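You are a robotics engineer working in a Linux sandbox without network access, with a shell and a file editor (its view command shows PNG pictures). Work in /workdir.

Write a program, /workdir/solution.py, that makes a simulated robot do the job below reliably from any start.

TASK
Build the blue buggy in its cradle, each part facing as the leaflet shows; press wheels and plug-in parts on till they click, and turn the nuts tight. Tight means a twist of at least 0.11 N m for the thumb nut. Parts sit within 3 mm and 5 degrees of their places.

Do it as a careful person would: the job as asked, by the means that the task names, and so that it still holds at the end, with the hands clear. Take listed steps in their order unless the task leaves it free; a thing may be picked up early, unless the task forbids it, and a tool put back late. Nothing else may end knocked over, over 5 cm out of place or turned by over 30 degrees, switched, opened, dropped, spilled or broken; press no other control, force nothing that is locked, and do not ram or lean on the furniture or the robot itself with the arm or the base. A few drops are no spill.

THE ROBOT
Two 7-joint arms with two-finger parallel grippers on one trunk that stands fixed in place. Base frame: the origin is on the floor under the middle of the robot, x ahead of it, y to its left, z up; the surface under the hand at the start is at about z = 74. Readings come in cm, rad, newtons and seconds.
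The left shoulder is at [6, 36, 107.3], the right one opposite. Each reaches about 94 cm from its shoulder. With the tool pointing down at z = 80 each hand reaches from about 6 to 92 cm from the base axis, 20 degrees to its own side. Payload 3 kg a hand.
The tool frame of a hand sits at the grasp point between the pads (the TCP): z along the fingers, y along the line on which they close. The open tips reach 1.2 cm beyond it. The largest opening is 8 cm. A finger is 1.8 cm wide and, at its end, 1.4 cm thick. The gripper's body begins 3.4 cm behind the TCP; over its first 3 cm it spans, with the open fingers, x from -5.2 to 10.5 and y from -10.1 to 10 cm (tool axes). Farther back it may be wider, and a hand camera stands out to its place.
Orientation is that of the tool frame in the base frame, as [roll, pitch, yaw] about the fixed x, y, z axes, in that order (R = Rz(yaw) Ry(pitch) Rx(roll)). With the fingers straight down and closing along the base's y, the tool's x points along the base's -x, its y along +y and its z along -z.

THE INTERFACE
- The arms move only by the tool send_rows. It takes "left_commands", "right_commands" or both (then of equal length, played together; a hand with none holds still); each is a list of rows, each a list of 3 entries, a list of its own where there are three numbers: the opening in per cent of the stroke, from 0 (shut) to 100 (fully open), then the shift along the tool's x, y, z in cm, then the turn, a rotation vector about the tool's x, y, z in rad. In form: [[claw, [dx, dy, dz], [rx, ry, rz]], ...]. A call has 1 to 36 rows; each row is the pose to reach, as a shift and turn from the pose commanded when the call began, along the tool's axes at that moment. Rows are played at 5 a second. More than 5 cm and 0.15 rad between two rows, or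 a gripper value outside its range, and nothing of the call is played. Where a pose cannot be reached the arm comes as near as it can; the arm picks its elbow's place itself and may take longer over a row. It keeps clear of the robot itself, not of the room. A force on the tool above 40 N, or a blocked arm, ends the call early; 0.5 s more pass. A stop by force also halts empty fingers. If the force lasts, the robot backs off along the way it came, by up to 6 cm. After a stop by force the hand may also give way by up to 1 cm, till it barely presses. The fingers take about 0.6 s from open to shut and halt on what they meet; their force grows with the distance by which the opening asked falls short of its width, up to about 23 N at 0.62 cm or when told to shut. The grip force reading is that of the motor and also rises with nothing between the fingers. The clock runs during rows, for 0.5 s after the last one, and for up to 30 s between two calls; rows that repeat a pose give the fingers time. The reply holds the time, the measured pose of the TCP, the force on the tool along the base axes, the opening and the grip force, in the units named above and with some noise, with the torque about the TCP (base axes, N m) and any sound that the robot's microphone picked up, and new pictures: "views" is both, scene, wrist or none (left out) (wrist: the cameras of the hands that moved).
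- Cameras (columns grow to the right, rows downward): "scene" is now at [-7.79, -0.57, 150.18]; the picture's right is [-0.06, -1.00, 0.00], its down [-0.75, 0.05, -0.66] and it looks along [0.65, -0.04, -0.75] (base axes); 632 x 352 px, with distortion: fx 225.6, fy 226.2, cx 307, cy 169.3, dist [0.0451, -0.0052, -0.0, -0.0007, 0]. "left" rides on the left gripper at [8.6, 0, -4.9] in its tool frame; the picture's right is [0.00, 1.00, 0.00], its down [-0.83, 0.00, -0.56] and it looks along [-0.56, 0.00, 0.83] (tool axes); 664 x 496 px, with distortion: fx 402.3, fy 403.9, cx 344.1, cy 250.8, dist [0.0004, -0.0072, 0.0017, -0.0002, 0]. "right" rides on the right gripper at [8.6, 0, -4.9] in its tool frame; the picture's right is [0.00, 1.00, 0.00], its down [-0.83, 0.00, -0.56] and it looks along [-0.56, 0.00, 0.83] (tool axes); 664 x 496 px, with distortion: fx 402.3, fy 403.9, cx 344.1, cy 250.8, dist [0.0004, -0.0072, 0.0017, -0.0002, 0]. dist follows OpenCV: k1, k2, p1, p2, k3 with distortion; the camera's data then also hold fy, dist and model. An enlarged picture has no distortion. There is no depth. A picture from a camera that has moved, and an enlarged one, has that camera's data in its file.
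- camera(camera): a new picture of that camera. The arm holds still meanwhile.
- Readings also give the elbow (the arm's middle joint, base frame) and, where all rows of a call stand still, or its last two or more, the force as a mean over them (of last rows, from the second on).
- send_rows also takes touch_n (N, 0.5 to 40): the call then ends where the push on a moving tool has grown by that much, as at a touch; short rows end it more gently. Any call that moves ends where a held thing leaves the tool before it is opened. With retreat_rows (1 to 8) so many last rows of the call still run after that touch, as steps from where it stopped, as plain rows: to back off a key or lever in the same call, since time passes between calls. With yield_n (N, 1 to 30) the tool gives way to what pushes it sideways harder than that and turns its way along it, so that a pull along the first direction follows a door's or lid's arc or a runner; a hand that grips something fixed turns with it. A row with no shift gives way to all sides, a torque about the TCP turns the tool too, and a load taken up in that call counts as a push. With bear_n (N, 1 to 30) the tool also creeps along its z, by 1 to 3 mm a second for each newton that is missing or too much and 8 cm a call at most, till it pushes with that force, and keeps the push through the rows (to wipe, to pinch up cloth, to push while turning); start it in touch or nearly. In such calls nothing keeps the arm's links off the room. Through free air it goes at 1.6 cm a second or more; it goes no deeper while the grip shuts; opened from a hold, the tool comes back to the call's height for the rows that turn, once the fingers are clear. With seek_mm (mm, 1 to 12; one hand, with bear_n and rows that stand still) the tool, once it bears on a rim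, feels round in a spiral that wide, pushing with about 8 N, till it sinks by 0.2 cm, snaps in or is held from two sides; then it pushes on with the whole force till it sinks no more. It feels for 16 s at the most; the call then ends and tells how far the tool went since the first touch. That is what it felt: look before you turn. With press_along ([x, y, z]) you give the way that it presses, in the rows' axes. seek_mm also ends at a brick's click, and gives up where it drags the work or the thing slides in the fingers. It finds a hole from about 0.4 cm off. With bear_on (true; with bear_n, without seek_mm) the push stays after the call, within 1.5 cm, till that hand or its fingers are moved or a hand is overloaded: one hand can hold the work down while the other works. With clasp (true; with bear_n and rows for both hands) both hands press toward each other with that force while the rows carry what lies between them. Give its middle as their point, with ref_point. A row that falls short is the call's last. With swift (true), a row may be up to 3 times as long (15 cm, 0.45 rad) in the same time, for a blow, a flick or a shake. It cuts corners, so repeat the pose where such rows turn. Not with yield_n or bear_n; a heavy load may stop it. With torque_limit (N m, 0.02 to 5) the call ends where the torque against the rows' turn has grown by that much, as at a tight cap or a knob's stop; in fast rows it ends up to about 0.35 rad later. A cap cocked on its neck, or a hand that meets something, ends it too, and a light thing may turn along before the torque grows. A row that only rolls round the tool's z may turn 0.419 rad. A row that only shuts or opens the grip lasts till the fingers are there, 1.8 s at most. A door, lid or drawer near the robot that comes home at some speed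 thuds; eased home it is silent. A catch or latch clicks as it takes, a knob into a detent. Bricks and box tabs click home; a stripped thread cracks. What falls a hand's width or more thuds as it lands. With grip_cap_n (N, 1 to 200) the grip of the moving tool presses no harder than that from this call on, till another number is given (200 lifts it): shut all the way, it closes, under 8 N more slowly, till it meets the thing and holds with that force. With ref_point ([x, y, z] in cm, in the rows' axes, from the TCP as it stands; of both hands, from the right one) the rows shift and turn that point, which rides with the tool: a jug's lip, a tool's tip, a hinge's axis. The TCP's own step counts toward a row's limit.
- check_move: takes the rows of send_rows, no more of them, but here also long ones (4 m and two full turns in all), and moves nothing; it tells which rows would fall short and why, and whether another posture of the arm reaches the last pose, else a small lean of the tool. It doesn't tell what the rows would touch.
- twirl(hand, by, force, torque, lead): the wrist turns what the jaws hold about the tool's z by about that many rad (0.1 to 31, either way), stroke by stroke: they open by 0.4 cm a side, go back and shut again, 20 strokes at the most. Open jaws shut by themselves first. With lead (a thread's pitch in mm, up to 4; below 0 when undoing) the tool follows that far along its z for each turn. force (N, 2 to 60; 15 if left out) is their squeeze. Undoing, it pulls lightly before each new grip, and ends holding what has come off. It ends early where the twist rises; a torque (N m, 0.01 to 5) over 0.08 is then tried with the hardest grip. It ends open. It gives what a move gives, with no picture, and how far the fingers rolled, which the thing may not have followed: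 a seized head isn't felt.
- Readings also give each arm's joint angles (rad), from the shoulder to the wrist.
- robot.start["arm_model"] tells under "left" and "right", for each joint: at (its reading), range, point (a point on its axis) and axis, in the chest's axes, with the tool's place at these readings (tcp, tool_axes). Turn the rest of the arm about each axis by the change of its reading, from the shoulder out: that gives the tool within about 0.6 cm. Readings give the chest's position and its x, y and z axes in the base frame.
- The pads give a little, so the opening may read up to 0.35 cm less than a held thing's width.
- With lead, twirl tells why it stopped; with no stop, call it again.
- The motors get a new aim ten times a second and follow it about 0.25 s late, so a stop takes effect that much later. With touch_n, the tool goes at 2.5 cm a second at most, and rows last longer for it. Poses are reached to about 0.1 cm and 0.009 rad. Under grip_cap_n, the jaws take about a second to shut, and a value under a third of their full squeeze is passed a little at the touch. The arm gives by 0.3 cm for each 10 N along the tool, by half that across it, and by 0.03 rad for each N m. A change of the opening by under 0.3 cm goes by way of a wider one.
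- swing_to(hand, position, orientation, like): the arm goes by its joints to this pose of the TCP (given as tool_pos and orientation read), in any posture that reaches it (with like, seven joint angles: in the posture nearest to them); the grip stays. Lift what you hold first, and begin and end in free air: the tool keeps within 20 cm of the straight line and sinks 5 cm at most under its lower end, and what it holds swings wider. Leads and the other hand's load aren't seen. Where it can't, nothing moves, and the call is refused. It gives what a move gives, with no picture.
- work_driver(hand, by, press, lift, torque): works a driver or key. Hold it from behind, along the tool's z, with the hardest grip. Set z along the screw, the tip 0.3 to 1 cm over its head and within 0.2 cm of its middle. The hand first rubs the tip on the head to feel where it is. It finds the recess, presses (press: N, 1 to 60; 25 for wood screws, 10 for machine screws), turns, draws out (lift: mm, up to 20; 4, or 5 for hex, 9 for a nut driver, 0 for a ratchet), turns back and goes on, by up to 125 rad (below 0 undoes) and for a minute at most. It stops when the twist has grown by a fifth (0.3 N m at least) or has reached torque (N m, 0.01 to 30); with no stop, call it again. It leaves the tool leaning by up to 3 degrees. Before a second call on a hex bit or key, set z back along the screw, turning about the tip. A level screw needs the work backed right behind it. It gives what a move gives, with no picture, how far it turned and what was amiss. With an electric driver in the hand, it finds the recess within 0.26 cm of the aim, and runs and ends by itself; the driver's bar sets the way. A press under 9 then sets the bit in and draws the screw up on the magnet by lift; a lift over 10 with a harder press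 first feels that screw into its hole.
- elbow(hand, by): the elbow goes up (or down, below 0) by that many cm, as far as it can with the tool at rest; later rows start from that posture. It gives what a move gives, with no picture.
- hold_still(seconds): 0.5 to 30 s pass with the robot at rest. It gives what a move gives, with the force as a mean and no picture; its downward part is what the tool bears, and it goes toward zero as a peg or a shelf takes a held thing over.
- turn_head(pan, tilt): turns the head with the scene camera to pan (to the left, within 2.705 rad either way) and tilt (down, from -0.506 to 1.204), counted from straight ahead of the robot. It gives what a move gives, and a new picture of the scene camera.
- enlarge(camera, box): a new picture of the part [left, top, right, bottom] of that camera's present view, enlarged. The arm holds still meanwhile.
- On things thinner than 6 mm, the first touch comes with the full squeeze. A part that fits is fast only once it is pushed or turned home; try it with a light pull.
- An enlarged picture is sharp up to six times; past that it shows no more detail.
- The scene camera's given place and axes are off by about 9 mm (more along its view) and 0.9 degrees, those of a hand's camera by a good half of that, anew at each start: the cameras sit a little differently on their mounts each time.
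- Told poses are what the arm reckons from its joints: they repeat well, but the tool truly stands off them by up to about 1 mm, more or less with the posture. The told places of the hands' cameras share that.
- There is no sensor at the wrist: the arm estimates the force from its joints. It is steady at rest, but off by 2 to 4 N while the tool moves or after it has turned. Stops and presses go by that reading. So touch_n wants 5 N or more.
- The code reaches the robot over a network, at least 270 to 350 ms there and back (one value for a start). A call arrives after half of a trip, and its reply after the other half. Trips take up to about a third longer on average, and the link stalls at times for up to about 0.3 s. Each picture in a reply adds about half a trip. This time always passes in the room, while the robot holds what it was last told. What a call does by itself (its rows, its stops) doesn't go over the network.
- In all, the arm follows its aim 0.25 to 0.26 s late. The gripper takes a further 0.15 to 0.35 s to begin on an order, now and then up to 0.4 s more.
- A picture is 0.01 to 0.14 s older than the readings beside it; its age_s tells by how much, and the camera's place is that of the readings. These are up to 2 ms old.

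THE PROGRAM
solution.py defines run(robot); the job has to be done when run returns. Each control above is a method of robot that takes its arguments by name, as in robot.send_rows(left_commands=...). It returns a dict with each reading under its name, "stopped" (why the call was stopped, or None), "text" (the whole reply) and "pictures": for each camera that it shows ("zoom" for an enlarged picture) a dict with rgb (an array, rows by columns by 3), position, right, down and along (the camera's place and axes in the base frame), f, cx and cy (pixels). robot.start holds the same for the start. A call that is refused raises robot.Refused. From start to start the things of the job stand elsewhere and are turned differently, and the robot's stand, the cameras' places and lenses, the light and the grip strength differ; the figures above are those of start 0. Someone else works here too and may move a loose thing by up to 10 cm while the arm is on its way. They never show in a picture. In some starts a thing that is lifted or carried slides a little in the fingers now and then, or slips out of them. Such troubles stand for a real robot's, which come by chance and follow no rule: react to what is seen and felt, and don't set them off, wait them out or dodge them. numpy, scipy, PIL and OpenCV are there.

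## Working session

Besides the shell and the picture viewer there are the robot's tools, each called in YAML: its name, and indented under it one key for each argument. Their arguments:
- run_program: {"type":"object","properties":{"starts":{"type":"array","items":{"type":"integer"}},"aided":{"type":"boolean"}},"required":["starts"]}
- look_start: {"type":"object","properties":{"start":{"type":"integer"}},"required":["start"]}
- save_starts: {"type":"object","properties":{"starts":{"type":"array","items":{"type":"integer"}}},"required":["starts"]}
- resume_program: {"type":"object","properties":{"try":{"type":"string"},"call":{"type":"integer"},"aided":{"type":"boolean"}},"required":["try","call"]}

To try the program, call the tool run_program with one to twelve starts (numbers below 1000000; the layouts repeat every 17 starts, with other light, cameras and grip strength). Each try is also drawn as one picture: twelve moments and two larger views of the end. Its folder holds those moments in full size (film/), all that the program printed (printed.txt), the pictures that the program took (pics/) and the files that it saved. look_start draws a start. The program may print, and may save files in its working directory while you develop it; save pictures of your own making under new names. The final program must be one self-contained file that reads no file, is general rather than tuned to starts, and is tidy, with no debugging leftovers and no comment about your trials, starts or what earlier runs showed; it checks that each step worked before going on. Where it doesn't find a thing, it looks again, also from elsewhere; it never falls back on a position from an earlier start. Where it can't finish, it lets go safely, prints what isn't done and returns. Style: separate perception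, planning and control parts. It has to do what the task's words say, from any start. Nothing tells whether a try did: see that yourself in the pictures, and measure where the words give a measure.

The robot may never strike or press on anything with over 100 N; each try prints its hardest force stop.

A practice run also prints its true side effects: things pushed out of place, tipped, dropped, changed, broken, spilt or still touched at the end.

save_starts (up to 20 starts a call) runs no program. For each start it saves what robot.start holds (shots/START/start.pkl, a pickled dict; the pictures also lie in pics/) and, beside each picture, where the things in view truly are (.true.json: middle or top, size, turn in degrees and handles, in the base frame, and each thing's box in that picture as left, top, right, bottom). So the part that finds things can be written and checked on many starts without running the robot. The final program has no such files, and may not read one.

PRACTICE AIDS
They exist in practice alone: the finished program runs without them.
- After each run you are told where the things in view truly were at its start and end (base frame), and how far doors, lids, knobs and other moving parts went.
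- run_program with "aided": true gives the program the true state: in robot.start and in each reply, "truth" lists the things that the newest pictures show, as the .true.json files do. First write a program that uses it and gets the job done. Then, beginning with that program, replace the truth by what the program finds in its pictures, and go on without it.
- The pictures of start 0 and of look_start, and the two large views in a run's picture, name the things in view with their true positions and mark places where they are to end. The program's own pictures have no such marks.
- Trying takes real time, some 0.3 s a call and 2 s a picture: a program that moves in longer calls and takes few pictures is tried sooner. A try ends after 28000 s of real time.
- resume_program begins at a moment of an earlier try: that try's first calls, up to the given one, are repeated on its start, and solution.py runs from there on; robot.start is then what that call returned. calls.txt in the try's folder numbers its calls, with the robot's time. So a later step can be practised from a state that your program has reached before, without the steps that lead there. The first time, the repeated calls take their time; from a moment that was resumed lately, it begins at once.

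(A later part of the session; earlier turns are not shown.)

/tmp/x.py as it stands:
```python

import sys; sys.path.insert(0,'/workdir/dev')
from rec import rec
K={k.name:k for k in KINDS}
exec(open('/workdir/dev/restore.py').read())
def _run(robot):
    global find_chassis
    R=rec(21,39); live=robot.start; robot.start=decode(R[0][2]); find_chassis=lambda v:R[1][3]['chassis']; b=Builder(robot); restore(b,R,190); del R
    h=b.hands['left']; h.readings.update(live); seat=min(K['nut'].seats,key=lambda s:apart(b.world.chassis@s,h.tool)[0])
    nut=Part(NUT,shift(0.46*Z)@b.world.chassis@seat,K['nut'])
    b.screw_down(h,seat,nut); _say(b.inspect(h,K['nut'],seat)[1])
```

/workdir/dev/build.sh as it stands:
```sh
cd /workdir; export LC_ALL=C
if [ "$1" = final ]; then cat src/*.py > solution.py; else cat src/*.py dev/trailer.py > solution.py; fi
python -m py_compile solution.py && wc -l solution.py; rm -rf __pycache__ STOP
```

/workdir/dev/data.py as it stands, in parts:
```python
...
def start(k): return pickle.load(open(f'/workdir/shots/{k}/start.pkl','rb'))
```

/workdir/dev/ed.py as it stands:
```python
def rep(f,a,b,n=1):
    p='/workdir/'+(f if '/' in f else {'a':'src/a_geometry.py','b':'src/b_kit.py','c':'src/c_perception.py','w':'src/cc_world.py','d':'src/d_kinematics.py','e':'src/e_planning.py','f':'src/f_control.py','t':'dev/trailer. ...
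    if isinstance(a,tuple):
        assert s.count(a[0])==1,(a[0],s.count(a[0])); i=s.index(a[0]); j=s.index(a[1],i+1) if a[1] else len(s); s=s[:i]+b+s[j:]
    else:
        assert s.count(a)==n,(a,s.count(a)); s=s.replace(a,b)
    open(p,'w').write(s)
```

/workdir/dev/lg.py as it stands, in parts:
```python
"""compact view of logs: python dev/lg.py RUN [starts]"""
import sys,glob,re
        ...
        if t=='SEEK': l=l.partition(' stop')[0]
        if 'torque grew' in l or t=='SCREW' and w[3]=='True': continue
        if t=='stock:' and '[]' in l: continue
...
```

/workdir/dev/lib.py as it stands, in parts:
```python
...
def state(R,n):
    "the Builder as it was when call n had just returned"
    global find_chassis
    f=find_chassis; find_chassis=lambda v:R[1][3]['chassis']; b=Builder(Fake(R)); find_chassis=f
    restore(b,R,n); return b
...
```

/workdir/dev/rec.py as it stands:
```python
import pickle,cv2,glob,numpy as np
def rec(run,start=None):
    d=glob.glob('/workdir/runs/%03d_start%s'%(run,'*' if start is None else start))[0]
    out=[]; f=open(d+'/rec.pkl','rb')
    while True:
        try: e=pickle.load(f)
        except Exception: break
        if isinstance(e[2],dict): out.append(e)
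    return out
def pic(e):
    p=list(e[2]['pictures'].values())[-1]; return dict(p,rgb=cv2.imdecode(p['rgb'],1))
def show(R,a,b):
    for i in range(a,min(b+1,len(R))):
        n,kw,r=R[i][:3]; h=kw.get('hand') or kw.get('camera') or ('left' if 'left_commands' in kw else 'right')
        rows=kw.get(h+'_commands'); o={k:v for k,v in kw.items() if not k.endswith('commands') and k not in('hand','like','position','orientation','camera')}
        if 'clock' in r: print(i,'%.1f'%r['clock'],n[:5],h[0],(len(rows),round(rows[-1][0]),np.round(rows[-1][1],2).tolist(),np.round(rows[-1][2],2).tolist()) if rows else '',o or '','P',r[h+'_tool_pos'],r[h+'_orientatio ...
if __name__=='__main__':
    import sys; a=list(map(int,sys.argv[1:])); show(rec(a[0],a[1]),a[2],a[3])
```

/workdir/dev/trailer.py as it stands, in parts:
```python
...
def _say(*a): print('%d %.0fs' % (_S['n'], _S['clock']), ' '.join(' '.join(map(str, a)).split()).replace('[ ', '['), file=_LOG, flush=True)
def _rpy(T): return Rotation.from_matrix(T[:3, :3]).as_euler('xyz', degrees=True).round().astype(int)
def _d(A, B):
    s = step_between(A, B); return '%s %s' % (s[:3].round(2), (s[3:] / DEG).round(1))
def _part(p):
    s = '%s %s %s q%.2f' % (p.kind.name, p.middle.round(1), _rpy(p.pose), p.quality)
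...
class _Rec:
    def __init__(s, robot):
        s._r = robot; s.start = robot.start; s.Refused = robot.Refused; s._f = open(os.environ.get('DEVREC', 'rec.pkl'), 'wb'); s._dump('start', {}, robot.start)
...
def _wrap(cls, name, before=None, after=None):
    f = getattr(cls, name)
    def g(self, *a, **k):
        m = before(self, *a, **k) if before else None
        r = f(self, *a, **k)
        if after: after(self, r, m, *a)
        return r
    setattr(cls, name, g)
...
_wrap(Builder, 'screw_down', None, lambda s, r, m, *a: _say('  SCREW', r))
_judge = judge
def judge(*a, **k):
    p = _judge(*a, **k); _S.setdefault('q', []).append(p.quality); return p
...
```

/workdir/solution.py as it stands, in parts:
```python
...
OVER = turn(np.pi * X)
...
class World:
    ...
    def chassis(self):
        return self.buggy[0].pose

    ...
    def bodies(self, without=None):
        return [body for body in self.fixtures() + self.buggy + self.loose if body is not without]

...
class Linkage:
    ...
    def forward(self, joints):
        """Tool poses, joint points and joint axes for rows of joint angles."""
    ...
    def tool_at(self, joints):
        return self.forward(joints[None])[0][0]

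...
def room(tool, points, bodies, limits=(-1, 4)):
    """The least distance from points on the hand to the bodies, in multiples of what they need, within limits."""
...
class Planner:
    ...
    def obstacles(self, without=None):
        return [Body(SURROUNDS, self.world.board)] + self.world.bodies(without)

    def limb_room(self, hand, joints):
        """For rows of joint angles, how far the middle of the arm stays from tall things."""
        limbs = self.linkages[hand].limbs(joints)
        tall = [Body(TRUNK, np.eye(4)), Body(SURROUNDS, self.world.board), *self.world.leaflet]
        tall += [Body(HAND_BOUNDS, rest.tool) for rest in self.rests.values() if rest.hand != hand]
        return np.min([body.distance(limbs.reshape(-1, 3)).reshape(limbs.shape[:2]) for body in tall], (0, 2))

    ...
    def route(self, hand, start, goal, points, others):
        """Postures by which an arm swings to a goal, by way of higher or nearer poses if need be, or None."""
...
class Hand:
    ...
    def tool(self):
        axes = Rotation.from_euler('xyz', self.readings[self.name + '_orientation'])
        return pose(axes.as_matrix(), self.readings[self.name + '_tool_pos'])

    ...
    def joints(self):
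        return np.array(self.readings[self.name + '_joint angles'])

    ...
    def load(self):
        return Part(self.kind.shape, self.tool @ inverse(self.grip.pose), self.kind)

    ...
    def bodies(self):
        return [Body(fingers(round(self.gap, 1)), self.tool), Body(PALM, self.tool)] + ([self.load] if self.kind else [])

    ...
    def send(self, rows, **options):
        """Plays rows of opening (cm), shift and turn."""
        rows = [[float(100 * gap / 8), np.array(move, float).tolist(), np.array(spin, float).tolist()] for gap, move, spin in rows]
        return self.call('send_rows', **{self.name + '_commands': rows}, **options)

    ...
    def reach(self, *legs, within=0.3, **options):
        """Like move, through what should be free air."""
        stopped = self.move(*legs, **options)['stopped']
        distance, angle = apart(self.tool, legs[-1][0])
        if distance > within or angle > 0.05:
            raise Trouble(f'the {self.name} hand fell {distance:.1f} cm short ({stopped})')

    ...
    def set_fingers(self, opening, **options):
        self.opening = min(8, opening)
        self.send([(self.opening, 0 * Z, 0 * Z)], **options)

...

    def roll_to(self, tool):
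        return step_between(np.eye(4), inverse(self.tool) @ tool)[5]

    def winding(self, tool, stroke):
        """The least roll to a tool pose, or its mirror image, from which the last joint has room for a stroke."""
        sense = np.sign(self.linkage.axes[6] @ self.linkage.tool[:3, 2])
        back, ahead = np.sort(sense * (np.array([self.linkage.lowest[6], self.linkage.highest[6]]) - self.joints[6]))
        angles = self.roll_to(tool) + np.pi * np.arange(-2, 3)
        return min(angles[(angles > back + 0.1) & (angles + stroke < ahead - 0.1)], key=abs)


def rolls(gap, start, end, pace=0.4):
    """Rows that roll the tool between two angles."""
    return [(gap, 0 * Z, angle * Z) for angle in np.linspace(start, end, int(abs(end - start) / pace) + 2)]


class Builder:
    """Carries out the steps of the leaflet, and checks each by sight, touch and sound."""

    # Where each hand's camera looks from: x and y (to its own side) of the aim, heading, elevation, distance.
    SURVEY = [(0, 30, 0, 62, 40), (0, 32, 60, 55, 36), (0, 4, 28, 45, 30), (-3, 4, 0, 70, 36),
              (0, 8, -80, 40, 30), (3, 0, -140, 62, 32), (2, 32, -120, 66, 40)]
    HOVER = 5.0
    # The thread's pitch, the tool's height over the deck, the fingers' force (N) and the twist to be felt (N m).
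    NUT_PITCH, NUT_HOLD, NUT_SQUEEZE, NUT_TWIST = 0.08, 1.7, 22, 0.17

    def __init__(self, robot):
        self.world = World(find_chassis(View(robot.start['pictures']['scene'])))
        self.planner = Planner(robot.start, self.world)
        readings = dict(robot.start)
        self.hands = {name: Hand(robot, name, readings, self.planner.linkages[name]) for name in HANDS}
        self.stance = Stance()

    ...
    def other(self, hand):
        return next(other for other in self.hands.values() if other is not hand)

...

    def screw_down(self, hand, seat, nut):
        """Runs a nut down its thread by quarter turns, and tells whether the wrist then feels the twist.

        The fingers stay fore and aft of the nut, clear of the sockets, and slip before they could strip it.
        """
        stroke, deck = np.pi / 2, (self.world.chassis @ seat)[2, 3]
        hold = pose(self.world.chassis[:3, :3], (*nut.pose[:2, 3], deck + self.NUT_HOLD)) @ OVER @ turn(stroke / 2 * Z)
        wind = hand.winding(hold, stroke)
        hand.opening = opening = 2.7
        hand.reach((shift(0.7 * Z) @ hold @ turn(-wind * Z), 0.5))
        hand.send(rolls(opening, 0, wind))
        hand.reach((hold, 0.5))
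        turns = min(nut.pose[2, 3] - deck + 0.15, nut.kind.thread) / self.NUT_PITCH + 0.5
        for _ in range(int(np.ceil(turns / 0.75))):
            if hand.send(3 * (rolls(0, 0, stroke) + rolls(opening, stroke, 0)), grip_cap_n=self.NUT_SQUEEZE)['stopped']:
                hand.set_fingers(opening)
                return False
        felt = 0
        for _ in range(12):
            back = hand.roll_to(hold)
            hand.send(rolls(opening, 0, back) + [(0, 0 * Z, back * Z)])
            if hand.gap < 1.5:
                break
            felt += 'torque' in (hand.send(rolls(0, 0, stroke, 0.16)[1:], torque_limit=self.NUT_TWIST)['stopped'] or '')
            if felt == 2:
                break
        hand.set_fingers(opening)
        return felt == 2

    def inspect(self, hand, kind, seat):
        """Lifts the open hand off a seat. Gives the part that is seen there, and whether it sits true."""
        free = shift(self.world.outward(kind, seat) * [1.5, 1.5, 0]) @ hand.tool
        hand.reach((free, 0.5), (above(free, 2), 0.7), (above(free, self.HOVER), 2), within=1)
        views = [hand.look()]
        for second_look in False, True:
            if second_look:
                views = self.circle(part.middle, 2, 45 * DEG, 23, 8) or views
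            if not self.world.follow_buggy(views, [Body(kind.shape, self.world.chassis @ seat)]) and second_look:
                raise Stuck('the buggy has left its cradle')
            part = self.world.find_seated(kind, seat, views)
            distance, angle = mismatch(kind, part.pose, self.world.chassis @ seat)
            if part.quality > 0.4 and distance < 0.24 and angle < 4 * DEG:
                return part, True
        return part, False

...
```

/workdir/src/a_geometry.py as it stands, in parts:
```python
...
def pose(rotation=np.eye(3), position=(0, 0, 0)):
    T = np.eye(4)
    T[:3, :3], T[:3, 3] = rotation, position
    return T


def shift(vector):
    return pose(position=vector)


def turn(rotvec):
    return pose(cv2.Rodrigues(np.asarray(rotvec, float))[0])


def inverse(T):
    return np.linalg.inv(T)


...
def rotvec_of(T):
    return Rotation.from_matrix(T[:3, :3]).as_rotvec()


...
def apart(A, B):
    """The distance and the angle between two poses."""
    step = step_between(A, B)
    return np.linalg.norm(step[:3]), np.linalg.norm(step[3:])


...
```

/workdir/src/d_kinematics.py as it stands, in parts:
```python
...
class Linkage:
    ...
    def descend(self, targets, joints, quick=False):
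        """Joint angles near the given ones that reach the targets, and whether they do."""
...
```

```bash
cd /workdir; cat > /tmp/e6.py <<'EOF'
import sys; sys.path.insert(0,'/workdir/dev')
from ed import rep
rep('f',("    def screw_down(self","    def inspect(self"),'''    def screw_down(self, hand, seat, nut):
        """Runs a nut down its thread, and tells whether it is tight.

        It goes by quarter turns, in which the fingers stay fore and aft of the nut and so clear of the sockets.
        """
        stroke, deck = np.pi / 2, (self.world.chassis @ seat)[2, 3]
        hold, wind = hand.winding(pose(self.world.chassis[:3, :3], (*nut.pose[:2, 3], deck + self.NUT_HOLD))
                                  @ OVER @ turn(stroke / 2 * Z), stroke)
        hand.opening = opening = 2.7
        hand.reach((shift(0.7 * Z) @ hold @ turn(-wind * Z), 0.5))
        hand.send(rolls(opening, 0, wind))
        hand.reach((hold, 0.5))
        turns_left = min(nut.pose[2, 3] - deck + 0.15, nut.kind.thread) / self.NUT_PITCH + 0.5
        while turns_left > -3:
            hand.send(3 * (rolls(0, 0, stroke) + rolls(opening, stroke, 0)), grip_cap_n=self.NUT_SQUEEZE)
            if hand.gap < opening - 0.2 or apart(hand.tool, hold)[1] > 0.1:
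                hand.set_fingers(opening)
                return False
            turns_left -= 0.75
            if turns_left <= 0 and hand.slips_round():
                return True
        return False

''')
rep('f',("    def roll_to(self","def rolls("),'''    def winding(self, tool, stroke):
        """Of a tool pose and its twin half a turn on, the one that leaves the wrist room for a stroke, and the roll to it."""
        sense = np.sign(self.linkage.axes[6] @ self.linkage.tool[:3, 2])
        back, ahead = np.sort(sense * (np.array([self.linkage.lowest[6], self.linkage.highest[6]]) - self.joints[6]))
        roll = rotvec_of(inverse(self.tool) @ tool)[2]
        wind = min((angle for angle in roll + np.pi * np.arange(-2, 3) if back + 0.1 < angle < ahead - stroke - 0.1), key=abs)
        return tool @ turn((wind - roll) * Z), wind

    def slips_round(self):
        """Whether the nut between the open fingers withstands all the twist that their squeeze can put on it.

        The pads then ride over its knurls, and the gap changes as they go round.
        """
        gaps, steps = [], (0, 0.2, 0.2, 0.2, 0.2)
        for angle in steps:
            self.send([(0, 0 * Z, angle * Z)])
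            gaps.append(self.gap)
        self.send(rolls(self.opening, 0, -sum(steps)))
        return np.ptp(gaps[1:]) > 0.045


''')
rep('f','''def rolls(gap, start, end, pace=0.4):''','''def rolls(gap, start, end):''')
rep('f','''abs(end - start) / pace) + 2''','''abs(end - start) / 0.4) + 2''')
rep('f',("    # The thread's pitch, the tool","    def __init__(self, robot):\n        self.world"),'''    # The thread's pitch, and the tool's height over the deck while it turns a nut.
    NUT_PITCH, NUT_HOLD = 0.08, 1.7
    # With this squeeze (N) the pads slip round a nut at about 0.25 N m: twice what is asked, and too little to strip it.
    NUT_SQUEEZE = 24

''')
rep('t',"_judge = judge\n","_wrap(Hand, 'send', None, lambda s, r, m, *a: _S.update(gaps=_S.get('gaps', [])[-5:] + [(s.gap, r[s.name + '_wrist_torque'][2])]))\n_wrap(Hand, 'slips_round', None, lambda s, r, m: _say('  slips', r, np.array(_S['gaps']).T))\n_judge = judge\n")
rep('dev/lg.py',"t=='SCREW' and","t in('SCREW','slips') and")
EOF
python /tmp/e6.py; ls runs/024*/; sed -n 55,58p src/a_geometry.py; cat > /tmp/d4.py <<'EOF'
exec(open('/workdir/dev/lib.py').read())
R=rec(21,39); b=state(R,190); R2=rec(24,39); b.hands['left'].readings.update(R2[-2][2])
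n,S,(h,q0,q1,pts)=pickle.load(open('/workdir/runs/024_start39/route27.pkl','rb'))
pl=b.planner; L=pl.linkages[h]; oth=b.other(b.hands[h]).bodies()
print(q0,q1,b.hands['left'].tool[:3,3],L.tool_at(q0)[:3,3]); print(pl.route(h,q0,q1,pts,oth))
path=np.linspace(q0,q1,9); T=L.forward(path)[0]
print(np.array([room(t,pts+[0,0,0,1.7],pl.obstacles()+oth) for t in T]).round(2),pl.limb_room(h,path).round())
EOF
python /tmp/d4.py; cat src/*.py dev/trailer.py /tmp/x.py > solution.py; python -m py_compile solution.py
```

```text
calls.txt
film
film.png
log.txt
pics
printed.txt
rec.pkl
route27.pkl
solution.py
def rotvec_of(T):
    return Rotation.from_matrix(T[:3, :3]).as_rotvec()


[-0.88  1.55  1.62  2.27 -1.52  1.59 -3.64] [ 0.46 -0.21 -0.    2.65  0.2   0.55 -0.75] [48.79  9.78 89.26] [48.79  9.8  89.25]
None
[ 2.52 -0.48 -0.17 -0.6  -0.7  -0.49 -0.2   3.41  4.  ] [16. 21. 26. 24. 26. 29. 26. 24. 25.]
```

resume_program:
  try: "021_start39"
  call: 190
  aided: true

```text
start 39: the program ran to its end; ended at 487 s after 20 calls; force stops 0; side effects: none; picture: runs/025_start39/film.png
truly, at the start (base frame, cm): drive motor middle [36.6, 19.4, 76.9], turned 5.0 degrees; drive motor middle [36.6, -7.3, 76.9], turned 175.0 degrees; buggy battery middle [47.2, 17.6, 77.4], turned 25.0 degrees; deck spacer middle [31.6, 6.0, 77.7], turned 165.0 degrees; deck spacer middle [48.6, 25.7, 77.7], turned 148.0 degrees; deck spacer middle [50.4, 38.7, 77.7], turned 82.0 degrees; deck spacer middle [56.8, 13.6, 77.7], turned 6.0 degrees; upper deck middle [51.2, -7.4, 77.4], turned 94.0 degrees; drive wheel middle [33.2, 42.2, 75.3], turned -179.0 degrees; drive wheel middle [29.2, -23.7, 76.5], turned -174.0 degrees; thumb nut middle [29.3, 29.6, 76.4],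 turned -1.0 degrees; thumb nut middle [41.1, 34.4, 76.4], turned 160.0 degrees; thumb nut middle [47.1, 46.8, 74.6], turned 148.0 degrees; thumb nut middle [26.4, 11.7, 74.6], turned 157.0 degrees; computer board middle [42.6, -23.2, 76.8], turned 10.0 degrees; driver board middle [56.3, 7.5, 76.9], turned 130.0 degrees
truly, at the end (base frame, cm): drive motor middle [42.4, 10.2, 79.5], turned 6.0 degrees; deck spacer middle [48.8, 9.6, 80.3], turned -157.0 degrees; deck spacer middle [37.3, 9.8, 80.3], turned 128.0 degrees; upper deck middle [43.0, 6.1, 82.2], turned -91.0 degrees; drive wheel middle [33.2, 42.2, 75.3], turned -180.0 degrees; drive wheel middle [29.2, -23.7, 76.5], turned -174.0 degrees; thumb nut middle [29.3, 29.6, 76.4], turned -1.0 degrees; thumb nut middle [41.1, 34.4, 76.4], turned 160.0 degrees; thumb nut middle [48.9, 9.5, 83.2], turned 68.0 degrees; thumb nut middle [26.4, 11.7, 74.6], turned 157.0 degrees; computer board middle [42.5, -23.2, 76.8], turned 11.0 degrees; driver board middle [56.3, 7.5, 76.9], turned 130.0 degrees; range finder middle [26.3, -2.2, 76.1], turned 0.0 degrees; light bar middle [28.3, 19.6, 76.6], turned 58.0 degrees; light bar middle [64.4, 33.9, 74.8], turned -44.0 degrees; lower deck middle [43.0, 6.1, 80.1], turned -92.0 degrees
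```

```bash
cd /workdir; cut -c1-200 runs/025*/log.txt; python dev/rec.py 25 39 1 40 | cut -c1-180 | sed -n '1,5p;12,30p'
```

```text
18 484s slips True [[1.81 1.89 1.93 1.88 1.81 2.72] [-0.17 -0.07 -0.14 -0.19 -0.12 -0.16]]
18 484s SCREW True
20 486s buggy 0.79 [-0.05 0.13 0.13] [0. -0. -1.3] True
20 486s seated nut [0.04 -0.03 0.02] [-0. 0.3 -0.1] q1.02
20 486s True
20 486s END real 283s cpu 2s
1 375.5 send_ l (1, 34, [0.1, -0.03, -0.42], [0.03, -0.01, -0.0])  P [48.73, 9.64, 85.06] [-3.141, 0.005, 2.613] F [-0.3, -0.5, 0.1] T -0.17 g 2.72 0.1 
2 376.7 send_ l (2, 34, [0.0, 0.0, 0.0], [0.0, 0.0, 0.26])  P [48.71, 9.59, 85.07] [3.14, 0.004, 2.348] F [0.7, -1.1, -0.4] T -0.2 g 2.72 0.1 
3 377.9 send_ l (2, 34, [0.01, -0.01, 0.72], [0.0, 0.0, -0.01])  P [48.66, 9.57, 84.31] [3.14, 0.004, 2.352] F [1.0, -2.6, 0.5] T -0.16 g 2.72 0.1 
4 388.5 send_ l (30, 34, [0.0, 0.0, 0.0], [0.0, 0.0, 0.0]) {'grip_cap_n': 24} P [48.72, 9.59, 84.34] [-3.138, 0.002, 2.361] F [0.6, 0.6, 2.1] T -0.25 g 2.72 0.0 
5 399.2 send_ l (30, 34, [0.0, 0.0, 0.0], [0.0, 0.0, 0.0]) {'grip_cap_n': 24} P [48.68, 9.63, 84.33] [-3.138, 0.005, 2.361] F [1.4, -2.3, 0.1] T -0.2 g 2.72 0.1 
12 474.3 send_ l (30, 34, [0.0, 0.0, 0.0], [0.0, 0.0, 0.0]) {'grip_cap_n': 24} P [48.69, 9.6, 84.39] [-3.14, 0.002, 2.365] F [0.4, 0.0, 0.6] T -0.23 g 2.72 0.1 
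13 476.1 send_ l (1, 0, [0.0, 0.0, 0.0], [0.0, 0.0, 0.0])  P [48.74, 9.63, 84.33] [-3.14, 0.003, 2.36] F [4.0, -1.5, 1.3] T -0.17 g 1.81 21.2 
14 477.8 send_ l (1, 0, [0.0, 0.0, 0.0], [0.0, 0.0, 0.2])  P [48.74, 9.7, 84.35] [3.14, 0.002, 2.156] F [2.4, 2.2, -0.4] T -0.07 g 1.89 21.4 
15 478.8 send_ l (1, 0, [0.0, 0.0, 0.0], [0.0, 0.0, 0.2])  P [48.78, 9.66, 84.36] [3.137, 0.0, 1.956] F [4.2, 1.0, 0.9] T -0.14 g 1.93 22.4 
16 479.8 send_ l (1, 0, [0.0, 0.0, 0.0], [0.0, 0.0, 0.2])  P [48.82, 9.7, 84.35] [3.141, -0.002, 1.75] F [4.6, 1.0, -0.4] T -0.19 g 1.88 21.4 
17 481.6 send_ l (1, 0, [0.0, 0.0, 0.0], [0.0, 0.0, 0.2])  P [48.8, 9.64, 84.4] [3.136, 0.0, 1.555] F [7.0, -0.7, 2.3] T -0.12 g 1.81 21.1 
18 484.2 send_ l (4, 34, [0.0, 0.0, 0.0], [-0.0, -0.0, -0.8])  P [48.74, 9.61, 84.33] [-3.14, 0.003, 2.367] F [1.0, -2.1, -0.3] T -0.16 g 2.72 0.1 
19 486.2 send_ l (6, 34, [-0.01, 0.0, -5.0], [0.0, -0.0, -0.0])  P [48.64, 9.6, 89.3] [-3.142, 0.003, 2.358] F [0.9, -0.9, 1.8] T -0.11 g 2.72 0.2 
```

```bash
cd /workdir; cat > /tmp/e7.py <<'EOF'
import sys; sys.path.insert(0,'/workdir/dev')
from ed import rep
rep('e',"        unvisited, routes = dict(enumerate(vias[reached])), [[start]]\n","""        lifted = linkage.descend(shift(15 * Z) @ ends[1:2], start[None], quick=True)[0]
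        unvisited, routes = dict(enumerate([*vias[reached], *lifted])), [[start]]
""")
EOF
python /tmp/e7.py; python /tmp/d4.py | sed -n 2p | cut -c1-200; sh dev/build.sh
```

```text
None
2261 solution.py
```

run_program:
  starts: [55,57,44,45,46,47,50,68,37,36]
  aided: true

```text
start 55: the program ran to its end; ended at 1233 s after 459 calls; force stops 0; side effects: none; picture: runs/026_start55/film.png
truly, at the start (base frame, cm): drive motor middle [36.6, 14.4, 76.9], turned 5.0 degrees; drive motor middle [36.6, -12.4, 76.9], turned 175.0 degrees; buggy battery middle [65.5, 32.6, 75.6], turned 99.0 degrees; deck spacer middle [44.2, 19.3, 77.7], turned 180.0 degrees; deck spacer middle [56.9, 9.1, 77.7], turned 113.0 degrees; deck spacer middle [51.9, 1.0, 77.7], turned 10.0 degrees; deck spacer middle [39.4, 38.1, 75.9], turned 117.0 degrees; upper deck middle [50.0, -14.0, 77.4], turned -90.0 degrees; drive wheel middle [52.0, 41.4, 74.7], turned -126.0 degrees; drive wheel middle [28.1, -27.7, 76.5], turned 159.0 degrees; thumb nut middle [28.7, 33.8, 76.4], turned -4.0 degrees; thumb nut middle [51.1, 32.7, 76.4], turned 48.0 degrees; thumb nut middle [28.3, 30.2, 76.4], turned -18.0 degrees; thumb nut middle [60.9, 39.5, 74.6], turned 161.0 degrees; computer board middle [48.4, -33.9, 76.5], turned 29.0 degrees; driver board middle [31.5, -5.9, 76.9], turned 70.0 degrees
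truly, at the end (base frame, cm): drive motor middle [42.4, 5.2, 79.5], turned 80.0 degrees; deck spacer middle [48.7, -2.6, 80.3], turned 160.0 degrees; deck spacer middle [48.9, 4.6, 80.3], turned 60.0 degrees; deck spacer middle [37.2, 4.8, 80.3], turned 79.0 degrees; upper deck middle [43.0, 1.1, 82.2], turned -91.0 degrees; drive wheel middle [40.1, -4.4, 79.5], turned -1.0 degrees; drive wheel middle [40.3, 6.8, 79.5], turned 179.0 degrees; thumb nut middle [37.3, 4.8, 83.2], turned -132.0 degrees; thumb nut middle [37.1, -2.4, 83.2], turned -37.0 degrees; thumb nut middle [48.9, 4.6, 83.2], turned -58.0 degrees; thumb nut middle [48.7, -2.6, 83.2], turned 78.0 degrees; computer board middle [44.0, 1.1, 84.1], turned -91.0 degrees; driver board middle [43.6, 1.1, 85.7], turned -91.0 degrees; range finder middle [37.1, 1.2, 84.0], turned -91.0 degrees; light bar middle [43.1, 5.3, 83.4], turned 89.0 degrees; light bar middle [43.0, -3.1, 83.4], turned -91.0 degrees
The buggy is built.

start 57: the program ran to its end; ended at 1223 s after 486 calls; force stops 0; side effects: none; picture: runs/026_start57/film.png
truly, at the start (base frame, cm): drive motor middle [41.6, 19.4, 76.9], turned 5.0 degrees; drive motor middle [41.6, -7.3, 76.9], turned 175.0 degrees; buggy battery middle [55.0, 18.5, 77.4], turned -90.0 degrees; deck spacer middle [59.9, 8.1, 77.7], turned 111.0 degrees; deck spacer middle [32.0, 6.5, 75.9], turned 127.0 degrees; deck spacer middle [47.1, 42.0, 75.9], turned 124.0 degrees; deck spacer middle [34.1, 29.9, 77.7], turned 153.0 degrees; upper deck middle [55.0, -9.0, 77.4], turned -90.0 degrees; drive wheel middle [54.2, 41.6, 75.4], turned 25.0 degrees; drive wheel middle [40.5, -15.0, 76.5], turned -90.0 degrees; thumb nut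 middle [51.4, 25.2, 76.4], turned 167.0 degrees; thumb nut middle [70.5, 31.4, 74.6], turned -32.0 degrees; thumb nut middle [33.8, 35.5, 76.4], turned 156.0 degrees; thumb nut middle [33.4, 23.9, 76.4], turned 167.0 degrees; computer board middle [55.8, -29.9, 76.0], turned 44.0 degrees; driver board middle [33.7, -10.8, 76.9], turned -11.0 degrees
truly, at the end (base frame, cm): drive motor middle [47.5, 10.2, 79.5], turned 80.0 degrees; drive motor middle [47.3, 2.0, 79.5], turned 97.0 degrees; deck spacer middle [53.9, 9.6, 80.3], turned 166.0 degrees; deck spacer middle [53.8, 2.4, 80.3], turned -147.0 degrees; deck spacer middle [42.4, 9.8, 80.3], turned 57.0 degrees; deck spacer middle [42.2, 2.6, 80.3], turned 29.0 degrees; upper deck middle [48.1, 6.2, 82.2], turned -91.0 degrees; drive wheel middle [45.1, 0.6, 79.5], turned 179.0 degrees; drive wheel middle [45.4, 11.8, 79.5], turned 179.0 degrees; thumb nut middle [53.9, 9.6, 83.2], turned 113.0 degrees; thumb nut middle [42.3, 9.8, 83.2], turned 119.0 degrees; thumb nut middle [53.8, 2.4, 83.2], turned 84.0 degrees; thumb nut middle [42.2, 2.6, 83.2], turned 101.0 degrees; computer board middle [49.1, 6.1, 84.1], turned -91.0 degrees; driver board middle [48.7, 6.2, 85.7], turned -91.0 degrees; range finder middle [42.1, 6.3, 84.0], turned -91.0 degrees
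The buggy is built.

start 44: the program ran to its end; ended at 1210 s after 467 calls; force stops 0; side effects: none; picture: runs/026_start44/film.png
truly, at the start (base frame, cm): drive motor middle [46.6, 24.4, 76.9], turned 5.0 degrees; drive motor middle [46.6, -2.3, 76.9], turned 175.0 degrees; buggy battery middle [58.1, 49.5, 75.2], turned 115.0 degrees; deck spacer middle [36.4, 19.4, 75.9], turned -168.0 degrees; deck spacer middle [36.0, 30.9, 74.6], turned 95.0 degrees; deck spacer middle [46.1, 37.4, 77.7], turned -14.0 degrees; deck spacer middle [56.4, 32.1, 77.7], turned -161.0 degrees; upper deck middle [64.8, -10.7, 77.4], turned 177.0 degrees; drive wheel middle [61.3, 25.1, 76.5], turned 94.0 degrees; drive wheel middle [36.8, 4.3, 75.5], turned 162.0 degrees; thumb nut middle [65.6, 15.6, 76.4], turned 48.0 degrees; thumb nut middle [48.6, 42.2, 76.4], turned 113.0 degrees; thumb nut middle [64.4, 48.6, 74.6], turned -111.0 degrees; thumb nut middle [39.7, 38.9, 76.4], turned -152.0 degrees; computer board middle [66.3, 6.2, 76.8], turned 104.0 degrees; driver board middle [59.4, -26.3, 75.1], turned -49.0 degrees
truly, at the end (base frame, cm): drive motor middle [52.3, 7.0, 79.5], turned 98.0 degrees; deck spacer middle [47.3, 14.8, 80.3], turned -168.0 degrees; deck spacer middle [47.2, 7.6, 80.3], turned -21.0 degrees; deck spacer middle [58.8, 7.5, 80.3], turned -48.0 degrees; upper deck middle [53.1, 11.2, 82.2], turned -91.0 degrees; drive wheel middle [50.4, 16.7, 79.5], turned -1.0 degrees; drive wheel middle [50.1, 5.6, 79.5], turned 179.0 degrees; thumb nut middle [58.8, 7.4, 83.2], turned 100.0 degrees; thumb nut middle [47.2, 7.6, 83.2], turned 13.0 degrees; thumb nut middle [58.9, 14.6, 83.2], turned 131.0 degrees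; thumb nut middle [47.3, 14.8, 83.2], turned 114.0 degrees; computer board middle [54.1, 11.1, 84.1], turned -90.0 degrees; driver board middle [53.7, 11.1, 85.7], turned -91.0 degrees; range finder middle [47.2, 11.2, 84.0], turned -91.0 degrees; light bar middle [53.2, 15.4, 83.4], turned 89.0 degrees; light bar middle [53.0, 7.0, 83.4], turned 89.0 degrees
The buggy is built.

start 45: the program ran to its end; ended at 1182 s after 434 calls; force stops 0; side effects: none; picture: runs/026_start45/film.png
truly, at the start (base frame, cm): drive motor middle [36.6, 14.4, 76.9], turned 5.0 degrees; drive motor middle [36.6, -12.3, 76.9], turned 175.0 degrees; buggy battery middle [57.2, 31.5, 77.4], turned 38.0 degrees; deck spacer middle [63.1, 39.2, 75.9], turned 174.0 degrees; deck spacer middle [57.6, -4.5, 77.7], turned -136.0 degrees; deck spacer middle [57.3, 11.6, 77.7], turned 3.0 degrees; deck spacer middle [54.0, 19.1, 77.7], turned 127.0 degrees; upper deck middle [50.0, -14.0, 77.4], turned -90.0 degrees; drive wheel middle [30.1, 4.3, 76.5], turned 84.0 degrees; drive wheel middle [27.0, -16.7, 75.6], turned 43.0 degrees; thumb nut middle [29.3, 25.1, 76.4], turned -79.0 degrees; thumb nut middle [48.3, 29.2, 76.4], turned -168.0 degrees; thumb nut middle [63.7, 33.3, 74.6], turned -156.0 degrees; thumb nut middle [54.9, 39.9, 74.6], turned -7.0 degrees; computer board middle [36.1, -36.6, 75.0], turned 7.0 degrees; driver board middle [32.0, -3.5, 76.9], turned 179.0 degrees
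truly, at the end (base frame, cm): deck spacer middle [48.8, -2.7, 80.3], turned 114.0 degrees; deck spacer middle [37.2, -2.4, 80.3], turned -76.0 degrees; deck spacer middle [37.4, 4.8, 80.3], turned 5.0 degrees; upper deck middle [43.1, 1.1, 82.2], turned -91.0 degrees; drive wheel middle [40.4, 6.7, 79.5], turned 178.0 degrees; drive wheel middle [40.2, -4.5, 79.5], turned 179.0 degrees; thumb nut middle [37.3, 4.8, 83.2], turned -141.0 degrees; thumb nut middle [48.9, 4.6, 83.2], turned 126.0 degrees; thumb nut middle [48.8, -2.6, 83.2], turned 104.0 degrees; thumb nut middle [37.2, -2.4, 83.2], turned -110.0 degrees; computer board middle [44.1, 1.1, 84.1], turned -91.0 degrees; driver board middle [43.7, 1.1, 85.6], turned -91.0 degrees; range finder middle [37.2, 1.2, 84.0], turned -91.0 degrees; light bar middle [43.0, -3.1, 83.4], turned -91.0 degrees; light bar middle [43.2, 5.3, 83.4], turned 89.0 degrees
The buggy is built.

start 46: the program ran to its end; ended at 1168 s after 425 calls; force stops 0; side effects: none; picture: runs/026_start46/film.png
truly, at the start (base frame, cm): drive motor middle [46.6, 9.4, 76.9], turned 5.0 degrees; drive motor middle [46.6, -17.3, 76.9], turned 175.0 degrees; buggy battery middle [70.4, 35.0, 75.6], turned -165.0 degrees; deck spacer middle [38.6, 23.3, 77.7], turned -162.0 degrees; deck spacer middle [36.0, 8.1, 75.9], turned 147.0 degrees; deck spacer middle [38.6, 13.8, 77.7], turned -76.0 degrees; deck spacer middle [64.6, -9.2, 77.7], turned 18.0 degrees; upper deck middle [60.0, -19.0, 77.4], turned -90.0 degrees; drive wheel middle [46.4, 34.3, 74.7], turned -40.0 degrees; drive wheel middle [65.6, -39.8, 75.4], turned -108.0 degrees; thumb nut middle [51.7, 27.7, 76.4], turned -65.0 degrees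; thumb nut middle [59.2, 33.7, 74.6], turned -64.0 degrees; thumb nut middle [40.5, -1.6, 76.4], turned -15.0 degrees; thumb nut middle [66.0, -5.8, 76.4], turned 100.0 degrees; computer board middle [40.7, -39.4, 76.3], turned -42.0 degrees; driver board middle [60.1, -28.7, 76.9], turned -70.0 degrees
truly, at the end (base frame, cm): drive motor middle [52.4, 0.2, 79.5], turned 80.0 degrees; drive motor middle [52.2, -8.0, 79.5], turned 97.0 degrees; deck spacer middle [47.1, -7.3, 80.3], turned -112.0 degrees; deck spacer middle [58.7, -7.6, 80.3], turned 148.0 degrees; deck spacer middle [47.3, -0.1, 80.3], turned -71.0 degrees; deck spacer middle [58.8, -0.4, 80.3], turned -26.0 degrees; upper deck middle [53.0, -3.9, 82.2], turned -92.0 degrees; drive wheel middle [50.4, 1.8, 79.5], turned 178.0 degrees; drive wheel middle [50.1, -9.4, 79.5], turned 178.0 degrees; thumb nut middle [58.9, -0.4, 83.2], turned -122.0 degrees; thumb nut middle [47.1, -7.4, 83.2], turned -116.0 degrees; thumb nut middle [47.3, -0.2, 83.2], turned 20.0 degrees; thumb nut middle [58.7, -7.6, 83.2], turned -56.0 degrees; computer board middle [54.0, -4.0, 84.1], turned -91.0 degrees; driver board middle [53.6, -3.9, 85.6], turned -92.0 degrees; range finder middle [47.0, -3.8, 84.0], turned -92.0 degrees
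The buggy is built.

start 47: the program ran to its end; ended at 1165 s after 435 calls; force stops 0; side effects: rv eyes is still touched; picture: runs/026_start47/film.png
truly, at the start (base frame, cm): drive motor middle [36.6, 4.4, 76.9], turned 5.0 degrees; drive motor middle [36.6, -22.3, 76.9], turned 175.0 degrees; buggy battery middle [36.5, 27.8, 76.8], turned 1.0 degrees; deck spacer middle [54.5, 22.8, 77.7], turned 77.0 degrees; deck spacer middle [39.7, 9.6, 77.7], turned 162.0 degrees; deck spacer middle [39.4, 16.0, 77.7], turned 12.0 degrees; deck spacer middle [54.0, -13.5, 77.7], turned 167.0 degrees; upper deck middle [42.5, -33.8, 77.4], turned 149.0 degrees; drive wheel middle [59.8, 23.5, 76.5], turned 87.0 degrees; drive wheel middle [28.2, -35.6, 76.5], turned -2.0 degrees; thumb nut middle [45.6, 28.2, 74.6], turned 64.0 degrees; thumb nut middle [26.1, 18.9, 74.6], turned -95.0 degrees; thumb nut middle [26.2, 5.8, 74.6], turned 160.0 degrees; thumb nut middle [26.1, -5.7, 74.6], turned -92.0 degrees; computer board middle [42.0, -47.2, 75.0], turned -90.0 degrees; driver board middle [60.1, -36.9, 76.9], turned -128.0 degrees
truly, at the end (base frame, cm): drive motor middle [42.4, -4.8, 79.5], turned 80.0 degrees; drive motor middle [42.2, -13.0, 79.5], turned 97.0 degrees; buggy battery middle [43.0, -8.9, 80.0], turned -91.0 degrees; deck spacer middle [48.7, -12.6, 80.3], turned 39.0 degrees; deck spacer middle [37.3, -5.2, 80.3], turned -175.0 degrees; deck spacer middle [37.1, -12.4, 80.3], turned 71.0 degrees; deck spacer middle [48.8, -5.4, 80.3], turned 123.0 degrees; upper deck middle [43.0, -8.9, 82.2], turned -91.0 degrees; drive wheel middle [40.3, -3.2, 79.5], turned -2.0 degrees; drive wheel middle [40.1, -14.4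, 79.5], turned 179.0 degrees; thumb nut middle [37.2, -5.2, 83.2], turned 12.0 degrees; thumb nut middle [37.1, -12.4, 83.2], turned -65.0 degrees; thumb nut middle [48.7, -12.6, 83.2], turned 147.0 degrees; thumb nut middle [48.8, -5.4, 83.2], turned -168.0 degrees; computer board middle [44.0, -8.9, 84.1], turned -91.0 degrees; driver board middle [43.6, -8.9, 85.6], turned -91.0 degrees
Stopped: the sensor slipped from the fingers.
Stopped: the sensor slipped from the fingers.
Not fitted: 1 x sensor, 2 x strip.

start 50: the program ran to its end; ended at 1462 s after 531 calls; force stops 0; side effects: none; picture: runs/026_start50/film.png
truly, at the start (base frame, cm): drive motor middle [41.6, 19.4, 76.9], turned 5.0 degrees; drive motor middle [41.6, -7.3, 76.9], turned 175.0 degrees; buggy battery middle [34.2, 5.5, 77.4], turned -49.0 degrees; deck spacer middle [34.1, 28.9, 77.7], turned 140.0 degrees; deck spacer middle [45.7, 33.9, 77.7], turned -90.0 degrees; deck spacer middle [31.2, 36.8, 74.6], turned -134.0 degrees; deck spacer middle [32.0, 20.4, 75.9], turned -10.0 degrees; upper deck middle [55.0, -9.0, 77.4], turned -90.0 degrees; drive wheel middle [36.8, 44.1, 74.7], turned 40.0 degrees; drive wheel middle [31.5, -16.2, 75.5], turned -66.0 degrees; thumb nut middle [69.1, 36.5, 74.6], turned -19.0 degrees; thumb nut middle [55.7, 15.5, 76.4], turned 52.0 degrees; thumb nut middle [69.5, 41.3, 74.6], turned 126.0 degrees; thumb nut middle [61.9, 43.6, 74.6], turned -41.0 degrees; computer board middle [51.5, -29.3, 75.9], turned -83.0 degrees; driver board middle [59.1, 9.0, 76.9], turned -177.0 degrees
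truly, at the end (base frame, cm): drive motor middle [47.2, 2.0, 79.5], turned 98.0 degrees; deck spacer middle [53.8, 2.5, 80.3], turned -13.0 degrees; upper deck middle [48.0, 6.2, 82.2], turned -91.0 degrees; drive wheel middle [45.1, 0.6, 79.5], turned -1.0 degrees; drive wheel middle [45.3, 11.8, 79.5], turned -1.0 degrees; thumb nut middle [42.1, 2.6, 83.2], turned -110.0 degrees; thumb nut middle [42.3, 9.8, 83.2], turned 114.0 degrees; thumb nut middle [53.7, 2.4, 83.2], turned 37.0 degrees; thumb nut middle [53.9, 9.6, 83.2], turned -158.0 degrees; computer board middle [49.0, 6.2, 84.1], turned -91.0 degrees; driver board middle [48.6, 6.2, 85.7], turned -91.0 degrees; range finder middle [42.1, 6.2, 84.0], turned -91.0 degrees; light bar middle [48.0, 2.0, 83.4], turned -91.0 degrees; light bar middle [48.1, 10.4, 83.4], turned 89.0 degrees
solution.py:1960: UserWarning: Gimbal lock detected. Setting third angle to zero since it is not possible to uniquely determine all angles.
  giver = self.travel(give)
The buggy is built.

start 68: the program ran to its end; ended at 1253 s after 472 calls; force stops 0; side effects: none; picture: runs/026_start68/film.png
truly, at the start (base frame, cm): drive motor middle [51.6, 14.4, 76.9], turned 5.0 degrees; drive motor middle [51.6, -12.3, 76.9], turned 175.0 degrees; buggy battery middle [45.0, 6.1, 77.4], turned 163.0 degrees; deck spacer middle [62.5, 34.9, 77.7], turned 143.0 degrees; deck spacer middle [68.9, -6.2, 77.7], turned 107.0 degrees; deck spacer middle [41.5, 28.0, 75.9], turned 170.0 degrees; deck spacer middle [44.4, 25.8, 77.7], turned -173.0 degrees; upper deck middle [65.0, -14.0, 77.4], turned -90.0 degrees; drive wheel middle [78.9, 33.1, 74.7], turned 90.0 degrees; drive wheel middle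 [60.5, -35.0, 75.3], turned -146.0 degrees; thumb nut middle [53.4, 19.8, 76.4], turned 65.0 degrees; thumb nut middle [59.0, 33.5, 76.4], turned 174.0 degrees; thumb nut middle [58.1, 24.1, 76.4], turned -110.0 degrees; thumb nut middle [45.7, 17.4, 76.4], turned -11.0 degrees; computer board middle [46.3, -4.5, 76.8], turned 160.0 degrees; driver board middle [45.8, -22.9, 76.9], turned 83.0 degrees
truly, at the end (base frame, cm): drive motor middle [57.2, -3.1, 79.5], turned 98.0 degrees; deck spacer middle [63.7, -2.7, 80.3], turned 145.0 degrees; deck spacer middle [52.1, -2.4, 80.3], turned -144.0 degrees; upper deck middle [58.0, 1.0, 82.2], turned -91.0 degrees; drive wheel middle [55.3, 6.7, 79.5], turned 178.0 degrees; drive wheel middle [55.0, -4.5, 79.5], turned 179.0 degrees; thumb nut middle [63.8, 4.5, 83.2], turned 19.0 degrees; thumb nut middle [63.7, -2.7, 83.2], turned 132.0 degrees; thumb nut middle [52.1, -2.4, 83.2], turned -171.0 degrees; thumb nut middle [52.2, 4.8, 83.2], turned -66.0 degrees; computer board middle [59.0, 1.0, 84.1], turned -91.0 degrees; driver board middle [58.6, 1.0, 85.7], turned -91.0 degrees; range finder middle [52.0, 1.1, 84.0], turned -91.0 degrees; light bar middle [58.0, 5.2, 83.4], turned -91.0 degrees; light bar middle [57.9, -3.2, 83.4], turned -91.0 degrees
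The buggy is built.

start 37: the program ran to its end; ended at 1206 s after 461 calls; force stops 0; side effects: none; picture: runs/026_start37/film.png
truly, at the start (base frame, cm): drive motor middle [36.6, 9.4, 76.9], turned 5.0 degrees; drive motor middle [36.6, -17.3, 76.9], turned 175.0 degrees; buggy battery middle [56.0, 16.5, 77.4], turned -141.0 degrees; deck spacer middle [27.3, 17.9, 75.9], turned -33.0 degrees; deck spacer middle [62.3, 20.9, 75.9], turned -125.0 degrees; deck spacer middle [54.8, 32.0, 75.9], turned 144.0 degrees; deck spacer middle [58.4, -9.7, 77.7], turned -27.0 degrees; upper deck middle [38.3, -37.1, 77.4], turned -178.0 degrees; drive wheel middle [40.3, 31.1, 75.6], turned 70.0 degrees; drive wheel middle [48.7, -15.9, 76.5], turned -123.0 degrees; thumb nut middle [48.3, 16.5, 76.4], turned -29.0 degrees; thumb nut middle [32.5, 31.8, 74.6], turned 74.0 degrees; thumb nut middle [47.5, 20.8, 76.4], turned -164.0 degrees; thumb nut middle [65.7, 25.1, 74.6], turned -150.0 degrees; computer board middle [43.7, -23.7, 76.8], turned -82.0 degrees; driver board middle [62.5, -33.5, 75.1], turned -174.0 degrees
truly, at the end (base frame, cm): drive motor middle [42.4, 0.2, 79.5], turned 80.0 degrees; drive motor middle [42.2, -8.0, 79.5], turned 97.0 degrees; deck spacer middle [37.1, -7.3, 80.3], turned -131.0 degrees; deck spacer middle [37.3, -0.1, 80.3], turned -122.0 degrees; deck spacer middle [48.7, -7.6, 80.3], turned 100.0 degrees; deck spacer middle [48.9, -0.4, 80.3], turned -15.0 degrees; upper deck middle [43.0, -3.9, 82.2], turned -91.0 degrees; drive wheel middle [40.3, 1.8, 79.5], turned -2.0 degrees; drive wheel middle [40.1, -9.4, 79.5], turned -1.0 degrees; thumb nut middle [37.3, -0.2, 83.2], turned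 -69.0 degrees; thumb nut middle [37.1, -7.4, 83.2], turned -22.0 degrees; thumb nut middle [48.9, -0.4, 83.2], turned 109.0 degrees; thumb nut middle [48.7, -7.6, 83.2], turned 125.0 degrees; computer board middle [44.0, -3.9, 84.1], turned -91.0 degrees; driver board middle [43.6, -3.9, 85.7], turned -91.0 degrees; range finder middle [37.1, -3.8, 84.0], turned -91.0 degrees
The buggy is built.

start 36: the program ran to its end; ended at 1490 s after 549 calls; force stops 0; side effects: none; picture: runs/026_start36/film.png
truly, at the start (base frame, cm): drive motor middle [36.6, 19.4, 76.9], turned 5.0 degrees; drive motor middle [36.6, -7.3, 76.9], turned 175.0 degrees; buggy battery middle [65.3, 35.1, 75.6], turned 116.0 degrees; deck spacer middle [52.4, 33.8, 77.7], turned -56.0 degrees; deck spacer middle [38.2, 23.3, 77.7], turned -70.0 degrees; deck spacer middle [53.1, 13.4, 77.7], turned 69.0 degrees; deck spacer middle [39.0, 26.5, 77.7], turned 101.0 degrees; upper deck middle [50.0, -9.0, 77.4], turned -90.0 degrees; drive wheel middle [30.7, 12.7, 76.5], turned 106.0 degrees; drive wheel middle [30.7, 0.8, 76.5], turned -144.0 degrees; thumb nut middle [32.5, 25.6, 76.4], turned -137.0 degrees; thumb nut middle [35.9, 42.5, 74.6], turned 141.0 degrees; thumb nut middle [56.0, 43.9, 74.6], turned -43.0 degrees; thumb nut middle [24.9, 30.3, 74.6], turned -66.0 degrees; computer board middle [50.4, -19.8, 76.8], turned 16.0 degrees; driver board middle [55.1, -29.7, 75.6], turned -174.0 degrees
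truly, at the end (base frame, cm): deck spacer middle [48.9, 2.5, 80.3], turned -97.0 degrees; upper deck middle [43.1, 6.1, 82.2], turned -90.0 degrees; drive wheel middle [40.3, 0.4, 79.5], turned -179.0 degrees; drive wheel middle [40.3, 11.6, 79.5], turned 180.0 degrees; thumb nut middle [48.9, 2.5, 83.2], turned 163.0 degrees; thumb nut middle [37.3, 2.4, 83.2], turned -14.0 degrees; thumb nut middle [48.8, 9.7, 83.2], turned -88.0 degrees; thumb nut middle [37.2, 9.6, 83.2], turned 43.0 degrees; computer board middle [44.1, 6.1, 84.1], turned -89.0 degrees; driver board middle [43.7, 6.1, 85.6], turned -90.0 degrees; range finder middle [37.2, 6.0, 84.0], turned -89.0 degrees; light bar middle [43.1, 10.3, 83.4], turned 91.0 degrees; light bar middle [43.1, 1.9, 83.4], turned 90.0 degrees
solution.py:1960: UserWarning: Gimbal lock detected. Setting third angle to zero since it is not possible to uniquely determine all angles.
  giver = self.travel(give)
The buggy is built.
```

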